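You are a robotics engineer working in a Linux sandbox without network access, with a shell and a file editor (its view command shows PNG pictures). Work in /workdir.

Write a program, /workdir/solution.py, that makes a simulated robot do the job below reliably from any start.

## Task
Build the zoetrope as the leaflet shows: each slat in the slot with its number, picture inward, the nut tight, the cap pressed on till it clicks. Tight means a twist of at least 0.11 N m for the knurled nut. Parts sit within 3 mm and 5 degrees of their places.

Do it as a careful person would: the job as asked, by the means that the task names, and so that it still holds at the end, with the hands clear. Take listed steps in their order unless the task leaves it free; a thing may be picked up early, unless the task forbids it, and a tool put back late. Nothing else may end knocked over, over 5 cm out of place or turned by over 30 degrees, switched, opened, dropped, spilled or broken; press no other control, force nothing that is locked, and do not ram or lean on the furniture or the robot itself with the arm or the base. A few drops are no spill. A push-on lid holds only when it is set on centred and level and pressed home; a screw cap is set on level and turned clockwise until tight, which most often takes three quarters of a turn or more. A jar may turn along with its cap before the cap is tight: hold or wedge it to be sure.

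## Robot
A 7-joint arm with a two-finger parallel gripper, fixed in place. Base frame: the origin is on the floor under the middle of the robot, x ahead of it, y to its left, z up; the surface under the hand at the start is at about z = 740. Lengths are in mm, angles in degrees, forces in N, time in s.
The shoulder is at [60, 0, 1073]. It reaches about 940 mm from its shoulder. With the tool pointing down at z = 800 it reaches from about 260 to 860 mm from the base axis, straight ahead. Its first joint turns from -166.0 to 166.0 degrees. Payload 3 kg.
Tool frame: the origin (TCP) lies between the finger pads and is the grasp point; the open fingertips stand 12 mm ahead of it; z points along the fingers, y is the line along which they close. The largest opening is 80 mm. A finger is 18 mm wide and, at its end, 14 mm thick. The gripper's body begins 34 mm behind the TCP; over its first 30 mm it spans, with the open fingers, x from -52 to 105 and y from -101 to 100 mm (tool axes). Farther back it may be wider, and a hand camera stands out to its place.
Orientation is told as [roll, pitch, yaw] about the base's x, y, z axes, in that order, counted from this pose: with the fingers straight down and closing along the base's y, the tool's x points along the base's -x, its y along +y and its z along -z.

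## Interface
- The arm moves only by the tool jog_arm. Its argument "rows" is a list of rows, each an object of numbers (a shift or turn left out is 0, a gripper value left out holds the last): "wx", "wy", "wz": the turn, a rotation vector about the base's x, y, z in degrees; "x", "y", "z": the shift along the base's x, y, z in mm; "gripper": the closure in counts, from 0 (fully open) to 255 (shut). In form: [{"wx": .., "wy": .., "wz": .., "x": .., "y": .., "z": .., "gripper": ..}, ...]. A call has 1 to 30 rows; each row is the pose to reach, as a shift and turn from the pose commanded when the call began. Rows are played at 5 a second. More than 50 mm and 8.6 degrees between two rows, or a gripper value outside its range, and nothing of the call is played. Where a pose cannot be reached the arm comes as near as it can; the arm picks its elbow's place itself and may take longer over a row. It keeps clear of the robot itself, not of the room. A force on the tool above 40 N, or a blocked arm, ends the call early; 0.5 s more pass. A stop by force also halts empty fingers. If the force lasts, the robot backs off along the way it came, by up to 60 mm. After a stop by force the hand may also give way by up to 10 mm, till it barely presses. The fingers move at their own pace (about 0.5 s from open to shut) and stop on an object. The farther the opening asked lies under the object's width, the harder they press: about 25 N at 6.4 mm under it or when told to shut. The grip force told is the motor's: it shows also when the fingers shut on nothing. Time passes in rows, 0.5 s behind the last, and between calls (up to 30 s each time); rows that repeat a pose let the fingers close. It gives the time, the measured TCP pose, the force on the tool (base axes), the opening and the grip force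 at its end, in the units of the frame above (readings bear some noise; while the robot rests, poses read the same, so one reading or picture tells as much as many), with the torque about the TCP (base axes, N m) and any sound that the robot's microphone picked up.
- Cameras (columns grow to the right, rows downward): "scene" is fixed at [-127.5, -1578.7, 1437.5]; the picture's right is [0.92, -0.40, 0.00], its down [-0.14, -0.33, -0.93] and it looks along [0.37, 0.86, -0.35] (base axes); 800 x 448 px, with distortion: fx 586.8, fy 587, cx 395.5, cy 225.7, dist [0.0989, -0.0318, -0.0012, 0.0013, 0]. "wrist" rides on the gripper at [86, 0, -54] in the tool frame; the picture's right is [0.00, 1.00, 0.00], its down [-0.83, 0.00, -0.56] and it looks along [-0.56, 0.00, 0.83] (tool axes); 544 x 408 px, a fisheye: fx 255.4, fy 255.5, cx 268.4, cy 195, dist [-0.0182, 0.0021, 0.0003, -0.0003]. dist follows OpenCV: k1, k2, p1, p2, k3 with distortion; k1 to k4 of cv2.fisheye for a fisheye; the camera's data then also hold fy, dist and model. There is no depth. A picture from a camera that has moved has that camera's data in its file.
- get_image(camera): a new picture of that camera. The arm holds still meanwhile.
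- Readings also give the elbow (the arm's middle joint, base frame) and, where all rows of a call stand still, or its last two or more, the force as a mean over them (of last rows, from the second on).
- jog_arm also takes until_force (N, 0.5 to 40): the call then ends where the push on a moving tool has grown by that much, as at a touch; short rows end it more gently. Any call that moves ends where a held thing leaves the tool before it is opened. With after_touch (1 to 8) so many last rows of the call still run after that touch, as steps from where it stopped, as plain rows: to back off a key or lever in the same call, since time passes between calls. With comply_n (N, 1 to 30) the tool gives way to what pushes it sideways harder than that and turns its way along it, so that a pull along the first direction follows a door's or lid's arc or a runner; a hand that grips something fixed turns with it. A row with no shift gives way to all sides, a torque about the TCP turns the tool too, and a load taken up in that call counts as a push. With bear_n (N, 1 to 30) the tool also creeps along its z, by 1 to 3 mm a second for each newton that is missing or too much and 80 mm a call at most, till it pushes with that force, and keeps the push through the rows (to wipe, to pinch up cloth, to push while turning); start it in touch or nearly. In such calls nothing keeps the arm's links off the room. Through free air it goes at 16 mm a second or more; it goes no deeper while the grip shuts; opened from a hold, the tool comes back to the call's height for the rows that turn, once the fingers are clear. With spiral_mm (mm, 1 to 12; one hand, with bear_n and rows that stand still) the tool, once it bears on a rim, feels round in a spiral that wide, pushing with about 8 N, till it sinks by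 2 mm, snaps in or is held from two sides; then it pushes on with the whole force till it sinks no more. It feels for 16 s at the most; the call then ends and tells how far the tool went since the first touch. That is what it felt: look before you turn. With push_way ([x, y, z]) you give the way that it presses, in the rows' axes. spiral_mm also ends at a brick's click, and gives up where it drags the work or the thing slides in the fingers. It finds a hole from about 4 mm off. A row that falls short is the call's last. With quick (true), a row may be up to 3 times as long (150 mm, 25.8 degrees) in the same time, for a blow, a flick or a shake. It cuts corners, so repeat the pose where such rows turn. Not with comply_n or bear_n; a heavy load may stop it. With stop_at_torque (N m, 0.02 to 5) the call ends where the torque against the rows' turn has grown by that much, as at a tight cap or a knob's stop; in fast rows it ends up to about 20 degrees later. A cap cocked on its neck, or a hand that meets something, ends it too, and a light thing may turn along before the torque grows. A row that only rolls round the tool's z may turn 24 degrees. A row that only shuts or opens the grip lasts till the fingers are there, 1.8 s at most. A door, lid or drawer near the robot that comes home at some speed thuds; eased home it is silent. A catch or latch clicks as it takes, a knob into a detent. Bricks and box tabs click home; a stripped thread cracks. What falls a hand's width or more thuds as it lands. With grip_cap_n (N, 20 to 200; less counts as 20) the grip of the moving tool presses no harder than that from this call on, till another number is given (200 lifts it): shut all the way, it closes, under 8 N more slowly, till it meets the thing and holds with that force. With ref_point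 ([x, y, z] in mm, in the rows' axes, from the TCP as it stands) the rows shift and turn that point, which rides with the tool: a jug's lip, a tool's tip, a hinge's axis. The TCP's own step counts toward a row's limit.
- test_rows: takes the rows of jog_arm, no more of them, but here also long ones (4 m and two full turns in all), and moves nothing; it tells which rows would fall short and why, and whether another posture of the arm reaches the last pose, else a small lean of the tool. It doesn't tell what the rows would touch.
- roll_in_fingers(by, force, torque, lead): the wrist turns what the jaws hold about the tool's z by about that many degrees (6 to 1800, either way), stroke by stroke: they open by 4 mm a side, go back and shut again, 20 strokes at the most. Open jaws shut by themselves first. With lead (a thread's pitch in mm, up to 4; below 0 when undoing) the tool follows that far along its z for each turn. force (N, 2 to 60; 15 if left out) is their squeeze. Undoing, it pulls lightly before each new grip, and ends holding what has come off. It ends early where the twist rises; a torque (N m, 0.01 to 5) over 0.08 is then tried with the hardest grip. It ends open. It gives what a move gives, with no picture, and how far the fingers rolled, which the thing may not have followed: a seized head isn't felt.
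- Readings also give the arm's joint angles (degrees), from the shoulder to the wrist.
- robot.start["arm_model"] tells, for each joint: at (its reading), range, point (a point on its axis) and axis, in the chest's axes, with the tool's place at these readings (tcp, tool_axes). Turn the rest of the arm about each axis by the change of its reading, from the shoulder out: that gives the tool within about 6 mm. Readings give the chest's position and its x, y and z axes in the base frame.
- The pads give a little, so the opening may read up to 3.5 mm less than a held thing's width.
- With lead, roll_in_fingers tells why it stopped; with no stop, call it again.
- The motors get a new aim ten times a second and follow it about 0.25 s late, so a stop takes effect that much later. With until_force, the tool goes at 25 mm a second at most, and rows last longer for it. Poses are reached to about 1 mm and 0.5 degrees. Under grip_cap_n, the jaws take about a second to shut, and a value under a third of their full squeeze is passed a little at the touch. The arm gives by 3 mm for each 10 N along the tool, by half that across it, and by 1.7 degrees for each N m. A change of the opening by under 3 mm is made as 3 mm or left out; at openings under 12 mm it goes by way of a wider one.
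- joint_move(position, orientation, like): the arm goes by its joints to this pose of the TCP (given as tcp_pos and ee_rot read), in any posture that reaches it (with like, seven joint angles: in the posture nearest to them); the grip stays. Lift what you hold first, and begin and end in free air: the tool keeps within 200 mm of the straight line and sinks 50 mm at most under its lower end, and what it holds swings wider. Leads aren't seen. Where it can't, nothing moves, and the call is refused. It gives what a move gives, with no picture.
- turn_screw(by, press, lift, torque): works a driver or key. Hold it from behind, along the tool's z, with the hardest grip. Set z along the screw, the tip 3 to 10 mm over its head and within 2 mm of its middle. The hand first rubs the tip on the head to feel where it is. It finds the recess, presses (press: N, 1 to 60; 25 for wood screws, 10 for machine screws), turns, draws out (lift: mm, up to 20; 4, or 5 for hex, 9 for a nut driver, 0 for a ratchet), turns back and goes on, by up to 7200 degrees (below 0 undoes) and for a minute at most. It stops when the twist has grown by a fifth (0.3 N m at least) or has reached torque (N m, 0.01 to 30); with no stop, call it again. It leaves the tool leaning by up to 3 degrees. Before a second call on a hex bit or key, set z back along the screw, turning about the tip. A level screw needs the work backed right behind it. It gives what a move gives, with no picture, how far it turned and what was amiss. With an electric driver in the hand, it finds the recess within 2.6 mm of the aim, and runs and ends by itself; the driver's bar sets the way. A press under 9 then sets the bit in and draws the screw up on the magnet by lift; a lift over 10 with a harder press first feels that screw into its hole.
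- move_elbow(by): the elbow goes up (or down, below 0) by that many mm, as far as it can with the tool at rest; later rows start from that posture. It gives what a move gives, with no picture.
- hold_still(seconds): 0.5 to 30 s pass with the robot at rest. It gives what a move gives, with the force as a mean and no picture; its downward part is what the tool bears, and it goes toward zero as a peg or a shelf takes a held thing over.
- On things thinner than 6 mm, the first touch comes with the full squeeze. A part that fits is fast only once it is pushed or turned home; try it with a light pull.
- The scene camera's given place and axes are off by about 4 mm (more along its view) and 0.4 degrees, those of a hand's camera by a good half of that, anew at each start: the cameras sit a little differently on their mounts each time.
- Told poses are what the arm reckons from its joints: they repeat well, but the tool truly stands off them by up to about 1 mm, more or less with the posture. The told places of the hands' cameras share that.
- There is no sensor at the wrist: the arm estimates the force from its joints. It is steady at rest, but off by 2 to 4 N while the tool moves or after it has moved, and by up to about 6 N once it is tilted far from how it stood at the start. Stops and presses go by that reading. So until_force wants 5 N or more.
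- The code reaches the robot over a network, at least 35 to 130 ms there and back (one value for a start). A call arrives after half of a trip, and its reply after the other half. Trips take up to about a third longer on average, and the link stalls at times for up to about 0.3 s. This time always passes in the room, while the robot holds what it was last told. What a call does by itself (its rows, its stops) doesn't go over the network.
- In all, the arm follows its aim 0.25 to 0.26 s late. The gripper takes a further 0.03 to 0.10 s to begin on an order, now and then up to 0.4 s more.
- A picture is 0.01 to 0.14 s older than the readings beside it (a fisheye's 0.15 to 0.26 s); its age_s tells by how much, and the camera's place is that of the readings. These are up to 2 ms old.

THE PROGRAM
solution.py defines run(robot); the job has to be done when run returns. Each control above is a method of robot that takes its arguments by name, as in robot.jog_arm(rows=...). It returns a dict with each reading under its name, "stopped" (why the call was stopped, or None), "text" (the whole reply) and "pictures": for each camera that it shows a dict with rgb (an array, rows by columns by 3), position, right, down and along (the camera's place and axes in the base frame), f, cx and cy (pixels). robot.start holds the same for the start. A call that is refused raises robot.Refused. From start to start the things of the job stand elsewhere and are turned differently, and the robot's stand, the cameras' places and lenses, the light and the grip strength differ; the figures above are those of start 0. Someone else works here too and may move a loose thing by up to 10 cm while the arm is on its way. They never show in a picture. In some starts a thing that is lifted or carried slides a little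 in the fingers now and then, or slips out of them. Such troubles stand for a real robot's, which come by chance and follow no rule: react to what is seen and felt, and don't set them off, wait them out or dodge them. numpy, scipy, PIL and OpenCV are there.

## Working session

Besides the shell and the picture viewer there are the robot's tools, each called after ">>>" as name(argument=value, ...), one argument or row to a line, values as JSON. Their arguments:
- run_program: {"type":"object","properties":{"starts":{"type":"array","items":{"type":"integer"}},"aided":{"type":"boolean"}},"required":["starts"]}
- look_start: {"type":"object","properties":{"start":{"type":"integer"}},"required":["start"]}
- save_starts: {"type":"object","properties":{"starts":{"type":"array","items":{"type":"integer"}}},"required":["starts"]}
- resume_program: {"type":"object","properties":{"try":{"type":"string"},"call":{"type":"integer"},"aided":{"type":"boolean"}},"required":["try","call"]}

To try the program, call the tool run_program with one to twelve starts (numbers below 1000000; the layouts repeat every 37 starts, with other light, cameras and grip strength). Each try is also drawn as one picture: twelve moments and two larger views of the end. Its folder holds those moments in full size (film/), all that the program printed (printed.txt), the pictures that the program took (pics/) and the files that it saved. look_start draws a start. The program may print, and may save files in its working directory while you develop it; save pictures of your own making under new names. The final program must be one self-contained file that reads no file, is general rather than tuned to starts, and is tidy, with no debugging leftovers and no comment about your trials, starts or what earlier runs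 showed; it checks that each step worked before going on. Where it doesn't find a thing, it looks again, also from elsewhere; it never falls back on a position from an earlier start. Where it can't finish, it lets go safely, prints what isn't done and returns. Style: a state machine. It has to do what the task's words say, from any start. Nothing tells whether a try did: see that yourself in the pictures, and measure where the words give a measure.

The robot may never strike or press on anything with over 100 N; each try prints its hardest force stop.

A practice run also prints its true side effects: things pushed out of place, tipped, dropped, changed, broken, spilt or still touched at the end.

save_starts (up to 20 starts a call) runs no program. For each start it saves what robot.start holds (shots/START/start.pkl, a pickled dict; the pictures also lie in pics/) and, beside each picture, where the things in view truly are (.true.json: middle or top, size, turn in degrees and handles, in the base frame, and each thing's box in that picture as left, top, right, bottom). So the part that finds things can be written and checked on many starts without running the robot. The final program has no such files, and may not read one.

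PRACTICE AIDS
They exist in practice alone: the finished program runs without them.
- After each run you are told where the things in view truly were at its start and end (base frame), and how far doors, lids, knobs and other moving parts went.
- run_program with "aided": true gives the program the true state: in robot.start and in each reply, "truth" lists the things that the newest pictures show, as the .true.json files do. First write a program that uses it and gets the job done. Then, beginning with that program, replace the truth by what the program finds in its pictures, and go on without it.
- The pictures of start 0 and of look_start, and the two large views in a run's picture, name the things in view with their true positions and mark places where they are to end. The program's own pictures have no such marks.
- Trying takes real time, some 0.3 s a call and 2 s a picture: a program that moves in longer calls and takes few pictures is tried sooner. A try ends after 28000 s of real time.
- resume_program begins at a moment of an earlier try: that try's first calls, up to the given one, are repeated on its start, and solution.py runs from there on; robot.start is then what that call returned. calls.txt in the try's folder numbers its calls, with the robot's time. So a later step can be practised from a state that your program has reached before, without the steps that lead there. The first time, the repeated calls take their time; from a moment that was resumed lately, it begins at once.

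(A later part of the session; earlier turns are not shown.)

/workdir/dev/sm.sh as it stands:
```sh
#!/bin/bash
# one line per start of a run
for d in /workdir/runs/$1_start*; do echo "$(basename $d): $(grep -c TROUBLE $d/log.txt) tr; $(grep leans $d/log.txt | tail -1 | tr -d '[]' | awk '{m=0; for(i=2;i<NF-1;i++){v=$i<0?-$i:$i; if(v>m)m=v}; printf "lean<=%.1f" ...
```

>>> run_program(
  starts=[173,181,182,183,184,185,186,187,188,189,190,191],
  aided=true,
)

```text
start 173: the program ran to its end; ended at 1047 s after 644 calls; force stops 0; side effects: none; picture: runs/060_start173/film.png
truly, at the start (base frame, mm): iron foot middle [271.0, 264.0, 809.0], turned 26.0 degrees; wooden column middle [-59.0, 651.0, 758.0], turned -131.0 degrees; thrust bearing middle [80.0, 669.0, 745.0], turned 165.0 degrees; slotted drum disk middle [176.0, 498.0, 757.0], turned 133.0 degrees; picture slat middle [510.0, 403.0, 794.0], turned -50.0 degrees; picture slat middle [201.0, 703.0, 794.0], turned -39.0 degrees; picture slat middle [577.0, 324.0, 794.0], turned -50.0 degrees; picture slat middle [281.0, 637.0, 794.0], turned -39.0 degrees; picture slat middle [362.0, 572.0, 794.0], turned -39.0 degrees; picture slat middle [644.0, 244.0, 794.0], turned -50.0 degrees; picture slat middle [160.0, 736.0, 794.0], turned -39.0 degrees; picture slat middle [543.0, 364.0, 794.0], turned -50.0 degrees; picture slat middle [321.0, 605.0, 794.0], turned -39.0 degrees; picture slat middle [610.0, 284.0, 794.0], turned -50.0 degrees; picture slat middle [241.0, 670.0, 794.0], turned -39.0 degrees; picture slat middle [476.0, 443.0, 794.0], turned -50.0 degrees
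truly, at the end (base frame, mm): iron foot middle [271.0, 264.0, 809.0], turned 25.0 degrees; slotted drum disk middle [271.0, 265.0, 825.0], turned 75.0 degrees; nylon collar middle [271.0, 264.0, 846.0], turned 8.0 degrees; picture slat middle [186.0, 287.0, 862.0], turned 75.0 degrees; picture slat middle [209.0, 326.0, 862.0], turned 45.0 degrees; picture slat middle [248.0, 350.0, 862.0], turned 15.0 degrees; picture slat middle [294.0, 350.0, 862.0], turned -15.0 degrees; picture slat middle [333.0, 327.0, 862.0], turned -45.0 degrees; picture slat middle [356.0, 288.0, 862.0], turned -75.0 degrees; picture slat middle [356.0, 242.0, 862.0], turned -105.0 degrees; picture slat middle [295.0, 180.0, 862.0], turned -165.0 degrees; picture slat middle [249.0, 179.0, 862.0], turned 165.0 degrees; picture slat middle [209.0, 202.0, 862.0], turned 135.0 degrees; picture slat middle [186.0, 241.0, 862.0], turned 105.0 degrees; rim hoop middle [272.0, 264.0, 907.0], turned -45.0 degrees; knurled nut middle [271.0, 264.0, 859.0], turned 67.0 degrees

start 181: the program ran to its end; ended at 1065 s after 687 calls; force stops 0; side effects: none; picture: runs/060_start181/film.png
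truly, at the start (base frame, mm): iron foot middle [358.0, 325.0, 809.0], turned 54.0 degrees; wooden column middle [12.0, 665.0, 758.0], turned 66.0 degrees; thrust bearing middle [363.0, 757.0, 745.0], turned -106.0 degrees; slotted drum disk middle [217.0, 504.0, 757.0], turned -36.0 degrees; nylon collar middle [569.0, 36.0, 744.0], turned 133.0 degrees; picture slat middle [619.0, 365.0, 794.0], turned -49.0 degrees; picture slat middle [249.0, 707.0, 794.0], turned -44.0 degrees; picture slat middle [688.0, 287.0, 794.0], turned -49.0 degrees; picture slat middle [323.0, 634.0, 794.0], turned -44.0 degrees; picture slat middle [397.0, 561.0, 794.0], turned -44.0 degrees; picture slat middle [757.0, 209.0, 794.0], turned -49.0 degrees; picture slat middle [211.0, 743.0, 794.0], turned -44.0 degrees; picture slat middle [654.0, 326.0, 794.0], turned -49.0 degrees; picture slat middle [360.0, 597.0, 794.0], turned -44.0 degrees; picture slat middle [722.0, 248.0, 794.0], turned -49.0 degrees; picture slat middle [286.0, 670.0, 794.0], turned -44.0 degrees
truly, at the end (base frame, mm): iron foot middle [358.0, 325.0, 809.0], turned 53.0 degrees; slotted drum disk middle [358.0, 325.0, 825.0], turned -31.0 degrees; nylon collar middle [358.0, 325.0, 846.0], turned 132.0 degrees; picture slat middle [403.0, 401.0, 862.0], turned -31.0 degrees; picture slat middle [434.0, 368.0, 862.0], turned -61.0 degrees; picture slat middle [446.0, 324.0, 862.0], turned -91.0 degrees; picture slat middle [357.0, 237.0, 862.0], turned 179.0 degrees; picture slat middle [313.0, 250.0, 862.0], turned 149.0 degrees; picture slat middle [281.0, 283.0, 862.0], turned 119.0 degrees; picture slat middle [269.0, 326.0, 862.0], turned 89.0 degrees; picture slat middle [282.0, 370.0, 862.0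], turned 59.0 degrees; picture slat middle [314.0, 402.0, 862.0], turned 29.0 degrees; picture slat middle [359.0, 413.0, 862.0], turned -1.0 degrees; rim hoop middle [357.0, 325.0, 907.0], turned 148.0 degrees; knurled nut middle [358.0, 325.0, 859.0], turned -35.0 degrees; spindle cap middle [358.0, 325.0, 877.0], turned 173.0 degrees

start 182: the program ran to its end; ended at 1049 s after 655 calls; force stops 0; side effects: none; picture: runs/060_start182/film.png
truly, at the start (base frame, mm): iron foot middle [424.0, 433.0, 809.0], turned -99.0 degrees; wooden column middle [100.0, 624.0, 758.0], turned 134.0 degrees; slotted drum disk middle [197.0, 515.0, 757.0], turned -50.0 degrees; nylon collar middle [302.0, 327.0, 744.0], turned 85.0 degrees; picture slat middle [619.0, 315.0, 794.0], turned -43.0 degrees; picture slat middle [213.0, 727.0, 794.0], turned -45.0 degrees; picture slat middle [696.0, 244.0, 794.0], turned -43.0 degrees; picture slat middle [287.0, 653.0, 794.0], turned -45.0 degrees; picture slat middle [360.0, 580.0, 794.0], turned -45.0 degrees; picture slat middle [773.0, 174.0, 794.0], turned -43.0 degrees; picture slat middle [176.0, 764.0, 794.0], turned -45.0 degrees; picture slat middle [658.0, 279.0, 794.0], turned -43.0 degrees; picture slat middle [324.0, 617.0, 794.0], turned -45.0 degrees; picture slat middle [734.0, 209.0, 794.0], turned -43.0 degrees; picture slat middle [250.0, 690.0, 794.0], turned -45.0 degrees; picture slat middle [581.0, 350.0, 794.0], turned -43.0 degrees
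truly, at the end (base frame, mm): iron foot middle [424.0, 432.0, 809.0], turned -101.0 degrees; slotted drum disk middle [424.0, 433.0, 825.0], turned -49.0 degrees; nylon collar middle [424.0, 433.0, 846.0], turned 171.0 degrees; picture slat middle [490.0, 490.0, 862.0], turned -49.0 degrees; picture slat middle [510.0, 449.0, 862.0], turned -79.0 degrees; picture slat middle [440.0, 346.0, 862.0], turned -169.0 degrees; picture slat middle [395.0, 350.0, 862.0], turned 161.0 degrees; picture slat middle [357.0, 375.0, 862.0], turned 131.0 degrees; picture slat middle [337.0, 416.0, 862.0], turned 102.0 degrees; picture slat middle [341.0, 461.0, 862.0], turned 71.0 degrees; picture slat middle [366.0, 499.0, 862.0], turned 41.0 degrees; picture slat middle [407.0, 519.0, 862.0], turned 11.0 degrees; picture slat middle [453.0, 516.0, 862.0], turned -19.0 degrees; rim hoop middle [424.0, 433.0, 907.0], turned -142.0 degrees; knurled nut middle [424.0, 432.0, 859.0], turned 176.0 degrees; spindle cap middle [424.0, 432.0, 877.0], turned 159.0 degrees

start 183: the program ran to its end; ended at 1764 s after 1009 calls; force stops 0; side effects: none; picture: runs/060_start183/film.png
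truly, at the start (base frame, mm): iron foot middle [521.0, 319.0, 809.0], turned -162.0 degrees; wooden column middle [265.0, 725.0, 758.0], turned -136.0 degrees; thrust bearing middle [135.0, 601.0, 745.0], turned 45.0 degrees; slotted drum disk middle [319.0, 468.0, 757.0], turned -43.0 degrees; nylon collar middle [768.0, -95.0, 744.0], turned 5.0 degrees; picture slat middle [718.0, 337.0, 794.0], turned -43.0 degrees; picture slat middle [386.0, 677.0, 794.0], turned -55.0 degrees; picture slat middle [795.0, 267.0, 794.0], turned -43.0 degrees; picture slat middle [445.0, 591.0, 794.0], turned -55.0 degrees; picture slat middle [505.0, 506.0, 794.0], turned -55.0 degrees; picture slat middle [871.0, 196.0, 794.0], turned -43.0 degrees; picture slat middle [357.0, 720.0, 794.0], turned -55.0 degrees; picture slat middle [756.0, 302.0, 794.0], turned -43.0 degrees; picture slat middle [475.0, 549.0, 794.0], turned -55.0 degrees; picture slat middle [833.0, 231.0, 794.0], turned -43.0 degrees; picture slat middle [416.0, 634.0, 794.0], turned -55.0 degrees
truly, at the end (base frame, mm): iron foot middle [521.0, 318.0, 809.0], turned -164.0 degrees; slotted drum disk middle [521.0, 318.0, 825.0], turned -2.0 degrees; nylon collar middle [521.0, 318.0, 846.0], turned -26.0 degrees; picture slat middle [524.0, 406.0, 862.0], turned -2.0 degrees; picture slat middle [568.0, 392.0, 862.0], turned -32.0 degrees; picture slat middle [602.0, 360.0, 862.0], turned -62.0 degrees; picture slat middle [612.0, 314.0, 862.0], turned -92.0 degrees; picture slat middle [598.0, 269.0, 862.0], turned -122.0 degrees; picture slat middle [562.0, 240.0, 862.0], turned -153.0 degrees; picture slat middle [517.0, 230.0, 862.0], turned 177.0 degrees; picture slat middle [476.0, 246.0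, 862.0], turned 148.0 degrees; picture slat middle [443.0, 277.0, 862.0], turned 118.0 degrees; picture slat middle [551.0, 283.0, 816.0], turned -53.0 degrees; picture slat middle [446.0, 365.0, 862.0], turned 57.0 degrees; picture slat middle [480.0, 396.0, 862.0], turned 28.0 degrees; rim hoop middle [680.0, 145.0, 747.0], turned -36.0 degrees

start 184: the program ran to its end; ended at 1301 s after 797 calls; force stops 0; side effects: none; picture: runs/060_start184/film.png
truly, at the start (base frame, mm): iron foot middle [289.0, -294.0, 809.0], turned -41.0 degrees; wooden column middle [668.0, -54.0, 758.0], turned -54.0 degrees; thrust bearing middle [681.0, -393.0, 745.0], turned 28.0 degrees; slotted drum disk middle [418.0, -95.0, 757.0], turned -134.0 degrees; picture slat middle [268.0, -579.0, 794.0], turned -140.0 degrees; picture slat middle [594.0, -177.0, 794.0], turned -130.0 degrees; picture slat middle [189.0, -647.0, 794.0], turned -140.0 degrees; picture slat middle [528.0, -256.0, 794.0], turned -130.0 degrees; picture slat middle [461.0, -336.0, 794.0], turned -130.0 degrees; picture slat middle [110.0, -714.0, 794.0], turned -140.0 degrees; picture slat middle [628.0, -137.0, 794.0], turned -130.0 degrees; picture slat middle [228.0, -613.0, 794.0], turned -140.0 degrees; picture slat middle [494.0, -296.0, 794.0], turned -130.0 degrees; picture slat middle [149.0, -681.0, 794.0], turned -140.0 degrees; picture slat middle [561.0, -216.0, 794.0], turned -130.0 degrees; picture slat middle [307.0, -546.0, 794.0], turned -140.0 degrees
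truly, at the end (base frame, mm): iron foot middle [289.0, -294.0, 809.0], turned -43.0 degrees; slotted drum disk middle [289.0, -294.0, 825.0], turned -117.0 degrees; nylon collar middle [289.0, -294.0, 846.0], turned 175.0 degrees; picture slat middle [368.0, -334.0, 862.0], turned -117.0 degrees; picture slat middle [337.0, -368.0, 862.0], turned -147.0 degrees; picture slat middle [294.0, -382.0, 862.0], turned -177.0 degrees; picture slat middle [250.0, -372.0, 862.0], turned 153.0 degrees; picture slat middle [202.0, -299.0, 862.0], turned 93.0 degrees; picture slat middle [211.0, -254.0, 862.0], turned 63.0 degrees; picture slat middle [241.0, -220.0, 862.0], turned 33.0 degrees; picture slat middle [285.0, -206.0, 862.0], turned 3.0 degrees; picture slat middle [329.0, -215.0, 862.0], turned -27.0 degrees; picture slat middle [363.0, -246.0, 862.0], turned -57.0 degrees; picture slat middle [377.0, -289.0, 862.0], turned -87.0 degrees; rim hoop middle [290.0, -294.0, 907.0], turned -45.0 degrees; knurled nut middle [289.0, -294.0, 859.0], turned 26.0 degrees

start 185: the program ran to its end; ended at 1013 s after 628 calls; force stops 0; side effects: none; picture: runs/060_start185/film.png
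truly, at the start (base frame, mm): iron foot middle [463.0, 12.0, 809.0], turned 15.0 degrees; wooden column middle [498.0, 369.0, 758.0], turned -89.0 degrees; thrust bearing middle [677.0, 202.0, 745.0], turned 76.0 degrees; slotted drum disk middle [396.0, 229.0, 757.0], turned -88.0 degrees; nylon collar middle [635.0, -464.0, 744.0], turned -85.0 degrees; picture slat middle [554.0, -214.0, 794.0], turned -84.0 degrees; picture slat middle [565.0, 363.0, 794.0], turned -90.0 degrees; picture slat middle [564.0, -317.0, 794.0], turned -84.0 degrees; picture slat middle [565.0, 259.0, 794.0], turned -90.0 degrees; picture slat middle [565.0, 155.0, 794.0], turned -90.0 degrees; picture slat middle [575.0, -421.0, 794.0], turned -84.0 degrees; picture slat middle [565.0, 415.0, 794.0], turned -90.0 degrees; picture slat middle [559.0, -266.0, 794.0], turned -84.0 degrees; picture slat middle [565.0, 207.0, 794.0], turned -90.0 degrees; picture slat middle [570.0, -369.0, 794.0], turned -84.0 degrees; picture slat middle [565.0, 311.0, 794.0], turned -90.0 degrees
truly, at the end (base frame, mm): iron foot middle [462.0, 12.0, 809.0], turned 14.0 degrees; wooden column middle [462.0, 12.0, 780.0], turned -45.0 degrees; slotted drum disk middle [462.0, 12.0, 825.0], turned -90.0 degrees; nylon collar middle [462.0, 12.0, 846.0], turned -145.0 degrees; picture slat middle [550.0, 12.0, 862.0], turned -90.0 degrees; picture slat middle [539.0, -32.0, 862.0], turned -120.0 degrees; picture slat middle [506.0, -65.0, 862.0], turned -150.0 degrees; picture slat middle [462.0, -76.0, 862.0], turned 180.0 degrees; picture slat middle [418.0, -64.0, 862.0], turned 150.0 degrees; picture slat middle [386.0, -32.0, 862.0], turned 120.0 degrees; picture slat middle [374.0, 12.0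, 862.0], turned 90.0 degrees; picture slat middle [386.0, 56.0, 862.0], turned 60.0 degrees; picture slat middle [418.0, 88.0, 862.0], turned 30.0 degrees; picture slat middle [462.0, 100.0, 862.0], turned 0.0 degrees; picture slat middle [507.0, 88.0, 862.0], turned -30.0 degrees; picture slat middle [538.0, 56.0, 862.0], turned -61.0 degrees

start 186: the program ran to its end; ended at 1474 s after 912 calls; force stops 0; side effects: none; picture: runs/060_start186/film.png
truly, at the start (base frame, mm): iron foot middle [521.0, 531.0, 809.0], turned -23.0 degrees; wooden column middle [111.0, 690.0, 758.0], turned -171.0 degrees; thrust bearing middle [144.0, 753.0, 745.0], turned 97.0 degrees; slotted drum disk middle [250.0, 571.0, 757.0], turned -46.0 degrees; nylon collar middle [572.0, 408.0, 744.0], turned -16.0 degrees; picture slat middle [690.0, 385.0, 794.0], turned -46.0 degrees; picture slat middle [272.0, 800.0, 794.0], turned -36.0 degrees; picture slat middle [763.0, 310.0, 794.0], turned -46.0 degrees; picture slat middle [356.0, 739.0, 794.0], turned -36.0 degrees; picture slat middle [439.0, 677.0, 794.0], turned -36.0 degrees; picture slat middle [835.0, 236.0, 794.0], turned -46.0 degrees; picture slat middle [230.0, 831.0, 794.0], turned -36.0 degrees; picture slat middle [727.0, 348.0, 794.0], turned -46.0 degrees; picture slat middle [397.0, 708.0, 794.0], turned -36.0 degrees; picture slat middle [799.0, 273.0, 794.0], turned -46.0 degrees; picture slat middle [314.0, 769.0, 794.0], turned -36.0 degrees
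truly, at the end (base frame, mm): iron foot middle [521.0, 531.0, 809.0], turned -25.0 degrees; slotted drum disk middle [521.0, 531.0, 825.0], turned -47.0 degrees; nylon collar middle [521.0, 531.0, 846.0], turned -168.0 degrees; picture slat middle [586.0, 591.0, 862.0], turned -47.0 degrees; picture slat middle [607.0, 551.0, 862.0], turned -77.0 degrees; picture slat middle [606.0, 505.0, 862.0], turned -107.0 degrees; picture slat middle [541.0, 446.0, 862.0], turned -167.0 degrees; picture slat middle [496.0, 447.0, 862.0], turned 163.0 degrees; picture slat middle [457.0, 471.0, 862.0], turned 133.0 degrees; picture slat middle [436.0, 512.0, 862.0], turned 103.0 degrees; picture slat middle [437.0, 558.0, 862.0], turned 73.0 degrees; picture slat middle [461.0, 596.0, 862.0], turned 43.0 degrees; picture slat middle [502.0, 617.0, 862.0], turned 13.0 degrees; picture slat middle [547.0, 615.0, 862.0], turned -17.0 degrees; rim hoop middle [522.0, 532.0, 907.0], turned -128.0 degrees; knurled nut middle [521.0, 531.0, 859.0], turned -70.0 degrees

start 187: the program ran to its end; ended at 1081 s after 677 calls; force stops 0; side effects: none; picture: runs/060_start187/film.png
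truly, at the start (base frame, mm): iron foot middle [480.0, 50.0, 809.0], turned -90.0 degrees; wooden column middle [392.0, 553.0, 758.0], turned -172.0 degrees; slotted drum disk middle [417.0, 283.0, 757.0], turned 180.0 degrees; nylon collar middle [401.0, -423.0, 744.0], turned 161.0 degrees; picture slat middle [544.0, -190.0, 794.0], turned -91.0 degrees; picture slat middle [587.0, 397.0, 794.0], turned -93.0 degrees; picture slat middle [542.0, -294.0, 794.0], turned -91.0 degrees; picture slat middle [581.0, 293.0, 794.0], turned -93.0 degrees; picture slat middle [576.0, 189.0, 794.0], turned -93.0 degrees; picture slat middle [540.0, -398.0, 794.0], turned -91.0 degrees; picture slat middle [590.0, 449.0, 794.0], turned -93.0 degrees; picture slat middle [543.0, -242.0, 794.0], turned -91.0 degrees; picture slat middle [579.0, 241.0, 794.0], turned -93.0 degrees; picture slat middle [541.0, -346.0, 794.0], turned -91.0 degrees; picture slat middle [584.0, 345.0, 794.0], turned -93.0 degrees; picture slat middle [545.0, -138.0, 794.0], turned -91.0 degrees
truly, at the end (base frame, mm): iron foot middle [479.0, 51.0, 809.0], turned -92.0 degrees; slotted drum disk middle [480.0, 51.0, 825.0], turned 178.0 degrees; nylon collar middle [480.0, 50.0, 846.0], turned 160.0 degrees; picture slat middle [434.0, -24.0, 862.0], turned 148.0 degrees; picture slat middle [402.0, 9.0, 862.0], turned 118.0 degrees; picture slat middle [392.0, 53.0, 862.0], turned 88.0 degrees; picture slat middle [405.0, 97.0, 862.0], turned 58.0 degrees; picture slat middle [438.0, 128.0, 862.0], turned 28.0 degrees; picture slat middle [482.0, 139.0, 862.0], turned -2.0 degrees; picture slat middle [526.0, 126.0, 862.0], turned -32.0 degrees; picture slat middle [557.0, 92.0, 862.0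], turned -62.0 degrees; picture slat middle [568.0, 48.0, 862.0], turned -92.0 degrees; picture slat middle [555.0, 5.0, 862.0], turned -122.0 degrees; picture slat middle [522.0, -27.0, 862.0], turned -152.0 degrees; rim hoop middle [480.0, 50.0, 907.0], turned 62.0 degrees; knurled nut middle [479.0, 51.0, 859.0], turned 163.0 degrees

start 188: the program ran to its end; ended at 1540 s after 977 calls; force stops 0; side effects: none; picture: runs/060_start188/film.png
truly, at the start (base frame, mm): iron foot middle [353.0, 324.0, 809.0], turned -40.0 degrees; wooden column middle [195.0, 778.0, 758.0], turned -88.0 degrees; thrust bearing middle [364.0, 786.0, 745.0], turned -52.0 degrees; slotted drum disk middle [193.0, 495.0, 757.0], turned -57.0 degrees; nylon collar middle [872.0, 162.0, 744.0], turned -121.0 degrees; picture slat middle [648.0, 290.0, 794.0], turned -43.0 degrees; picture slat middle [278.0, 642.0, 794.0], turned -45.0 degrees; picture slat middle [723.0, 218.0, 794.0], turned -43.0 degrees; picture slat middle [352.0, 569.0, 794.0], turned -45.0 degrees; picture slat middle [426.0, 496.0, 794.0], turned -45.0 degrees; picture slat middle [799.0, 147.0, 794.0], turned -43.0 degrees; picture slat middle [241.0, 678.0, 794.0], turned -45.0 degrees; picture slat middle [686.0, 254.0, 794.0], turned -43.0 degrees; picture slat middle [389.0, 532.0, 794.0], turned -45.0 degrees; picture slat middle [761.0, 183.0, 794.0], turned -43.0 degrees; picture slat middle [315.0, 605.0, 794.0], turned -45.0 degrees
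truly, at the end (base frame, mm): iron foot middle [353.0, 324.0, 809.0], turned -42.0 degrees; wooden column middle [353.0, 324.0, 780.0], turned 15.0 degrees; slotted drum disk middle [353.0, 324.0, 825.0], turned -63.0 degrees; nylon collar middle [353.0, 324.0, 846.0], turned 147.0 degrees; picture slat middle [432.0, 364.0, 862.0], turned -63.0 degrees; picture slat middle [441.0, 320.0, 862.0], turned -93.0 degrees; picture slat middle [427.0, 276.0, 862.0], turned -123.0 degrees; picture slat middle [393.0, 246.0, 862.0], turned -153.0 degrees; picture slat middle [349.0, 237.0, 862.0], turned 177.0 degrees; picture slat middle [305.0, 250.0, 862.0], turned 147.0 degrees; picture slat middle [275.0, 284.0, 862.0], turned 117.0 degrees; picture slat middle [265.0, 328.0, 862.0], turned 87.0 degrees; picture slat middle [279.0, 372.0, 862.0], turned 57.0 degrees; picture slat middle [313.0, 403.0, 862.0], turned 27.0 degrees; picture slat middle [357.0, 412.0, 862.0], turned -3.0 degrees; picture slat middle [401.0, 398.0, 862.0], turned -33.0 degrees

start 189: the program ran to its end; ended at 1295 s after 796 calls; force stops 0; side effects: none; picture: runs/060_start189/film.png
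truly, at the start (base frame, mm): iron foot middle [178.0, 470.0, 809.0], turned -151.0 degrees; wooden column middle [-50.0, 750.0, 758.0], turned -15.0 degrees; thrust bearing middle [86.0, 380.0, 745.0], turned 71.0 degrees; slotted drum disk middle [11.0, 612.0, 757.0], turned -45.0 degrees; nylon collar middle [666.0, 318.0, 744.0], turned 159.0 degrees; picture slat middle [393.0, 456.0, 794.0], turned -47.0 degrees; picture slat middle [60.0, 821.0, 794.0], turned -39.0 degrees; picture slat middle [464.0, 380.0, 794.0], turned -47.0 degrees; picture slat middle [141.0, 756.0, 794.0], turned -39.0 degrees; picture slat middle [221.0, 690.0, 794.0], turned -39.0 degrees; picture slat middle [535.0, 304.0, 794.0], turned -47.0 degrees; picture slat middle [19.0, 854.0, 794.0], turned -39.0 degrees; picture slat middle [428.0, 418.0, 794.0], turned -47.0 degrees; picture slat middle [181.0, 723.0, 794.0], turned -39.0 degrees; picture slat middle [499.0, 342.0, 794.0], turned -47.0 degrees; picture slat middle [100.0, 789.0, 794.0], turned -39.0 degrees
truly, at the end (base frame, mm): iron foot middle [177.0, 470.0, 809.0], turned -152.0 degrees; slotted drum disk middle [177.0, 470.0, 825.0], turned -16.0 degrees; nylon collar middle [177.0, 471.0, 846.0], turned 129.0 degrees; picture slat middle [202.0, 555.0, 862.0], turned -16.0 degrees; picture slat middle [241.0, 532.0, 862.0], turned -46.0 degrees; picture slat middle [263.0, 492.0, 862.0], turned -76.0 degrees; picture slat middle [262.0, 446.0, 862.0], turned -106.0 degrees; picture slat middle [239.0, 407.0, 862.0], turned -136.0 degrees; picture slat middle [199.0, 385.0, 862.0], turned -166.0 degrees; picture slat middle [153.0, 386.0, 862.0], turned 164.0 degrees; picture slat middle [114.0, 410.0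, 862.0], turned 134.0 degrees; picture slat middle [92.0, 449.0, 862.0], turned 104.0 degrees; picture slat middle [93.0, 495.0, 862.0], turned 74.0 degrees; picture slat middle [116.0, 534.0, 862.0], turned 44.0 degrees; picture slat middle [157.0, 556.0, 862.0], turned 14.0 degrees; rim hoop middle [177.0, 470.0, 907.0], turned -111.0 degrees

start 190: the program ran to its end; ended at 1420 s after 875 calls; force stops 0; side effects: none; picture: runs/060_start190/film.png
truly, at the start (base frame, mm): iron foot middle [357.0, 440.0, 809.0], turned 38.0 degrees; wooden column middle [70.0, 754.0, 758.0], turned -118.0 degrees; thrust bearing middle [256.0, 816.0, 745.0], turned -31.0 degrees; slotted drum disk middle [139.0, 549.0, 757.0], turned -41.0 degrees; picture slat middle [579.0, 376.0, 794.0], turned -44.0 degrees; picture slat middle [187.0, 748.0, 794.0], turned -45.0 degrees; picture slat middle [653.0, 303.0, 794.0], turned -44.0 degrees; picture slat middle [261.0, 674.0, 794.0], turned -45.0 degrees; picture slat middle [334.0, 600.0, 794.0], turned -45.0 degrees; picture slat middle [728.0, 231.0, 794.0], turned -44.0 degrees; picture slat middle [150.0, 785.0, 794.0], turned -45.0 degrees; picture slat middle [616.0, 340.0, 794.0], turned -44.0 degrees; picture slat middle [297.0, 637.0, 794.0], turned -45.0 degrees; picture slat middle [690.0, 267.0, 794.0], turned -44.0 degrees; picture slat middle [224.0, 711.0, 794.0], turned -45.0 degrees; picture slat middle [541.0, 412.0, 794.0], turned -44.0 degrees
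truly, at the end (base frame, mm): iron foot middle [357.0, 440.0, 809.0], turned 37.0 degrees; slotted drum disk middle [357.0, 440.0, 825.0], turned -46.0 degrees; nylon collar middle [357.0, 440.0, 846.0], turned 143.0 degrees; picture slat middle [420.0, 501.0, 862.0], turned -46.0 degrees; picture slat middle [442.0, 462.0, 862.0], turned -76.0 degrees; picture slat middle [442.0, 416.0, 862.0], turned -106.0 degrees; picture slat middle [419.0, 377.0, 862.0], turned -136.0 degrees; picture slat middle [379.0, 355.0, 862.0], turned -166.0 degrees; picture slat middle [333.0, 355.0, 862.0], turned 164.0 degrees; picture slat middle [295.0, 378.0, 862.0], turned 134.0 degrees; picture slat middle [272.0, 418.0, 862.0], turned 104.0 degrees; picture slat middle [272.0, 463.0, 862.0], turned 74.0 degrees; picture slat middle [296.0, 503.0, 862.0], turned 44.0 degrees; picture slat middle [336.0, 525.0, 862.0], turned 14.0 degrees; picture slat middle [381.0, 525.0, 862.0], turned -16.0 degrees; rim hoop middle [357.0, 440.0, 907.0], turned 44.0 degrees

start 191: the program ran to its end; ended at 1155 s after 696 calls; force stops 0; side effects: none; picture: runs/060_start191/film.png
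truly, at the start (base frame, mm): iron foot middle [458.0, 329.0, 809.0], turned -72.0 degrees; wooden column middle [194.0, 668.0, 758.0], turned -25.0 degrees; thrust bearing middle [99.0, 664.0, 745.0], turned 142.0 degrees; slotted drum disk middle [255.0, 486.0, 757.0], turned -38.0 degrees; nylon collar middle [830.0, -19.0, 744.0], turned -118.0 degrees; picture slat middle [626.0, 366.0, 794.0], turned -40.0 degrees; picture slat middle [392.0, 649.0, 794.0], turned -55.0 degrees; picture slat middle [705.0, 299.0, 794.0], turned -40.0 degrees; picture slat middle [451.0, 563.0, 794.0], turned -55.0 degrees; picture slat middle [511.0, 478.0, 794.0], turned -55.0 degrees; picture slat middle [785.0, 233.0, 794.0], turned -40.0 degrees; picture slat middle [363.0, 691.0, 794.0], turned -55.0 degrees; picture slat middle [666.0, 333.0, 794.0], turned -40.0 degrees; picture slat middle [481.0, 520.0, 794.0], turned -55.0 degrees; picture slat middle [745.0, 266.0, 794.0], turned -40.0 degrees; picture slat middle [422.0, 606.0, 794.0], turned -55.0 degrees
truly, at the end (base frame, mm): iron foot middle [458.0, 328.0, 809.0], turned -72.0 degrees; wooden column middle [458.0, 328.0, 780.0], turned 96.0 degrees; slotted drum disk middle [458.0, 328.0, 825.0], turned -135.0 degrees; nylon collar middle [458.0, 328.0, 846.0], turned 2.0 degrees; picture slat middle [520.0, 266.0, 862.0], turned -135.0 degrees; picture slat middle [481.0, 243.0, 862.0], turned -165.0 degrees; picture slat middle [435.0, 243.0, 862.0], turned 165.0 degrees; picture slat middle [396.0, 266.0, 862.0], turned 135.0 degrees; picture slat middle [373.0, 306.0, 862.0], turned 105.0 degrees; picture slat middle [374.0, 351.0, 862.0], turned 75.0 degrees; picture slat middle [396.0, 390.0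, 862.0], turned 45.0 degrees; picture slat middle [435.0, 413.0, 862.0], turned 15.0 degrees; picture slat middle [481.0, 413.0, 862.0], turned -15.0 degrees; picture slat middle [521.0, 390.0, 862.0], turned -45.0 degrees; picture slat middle [543.0, 351.0, 862.0], turned -75.0 degrees; picture slat middle [543.0, 305.0, 862.0], turned -105.0 degrees
```

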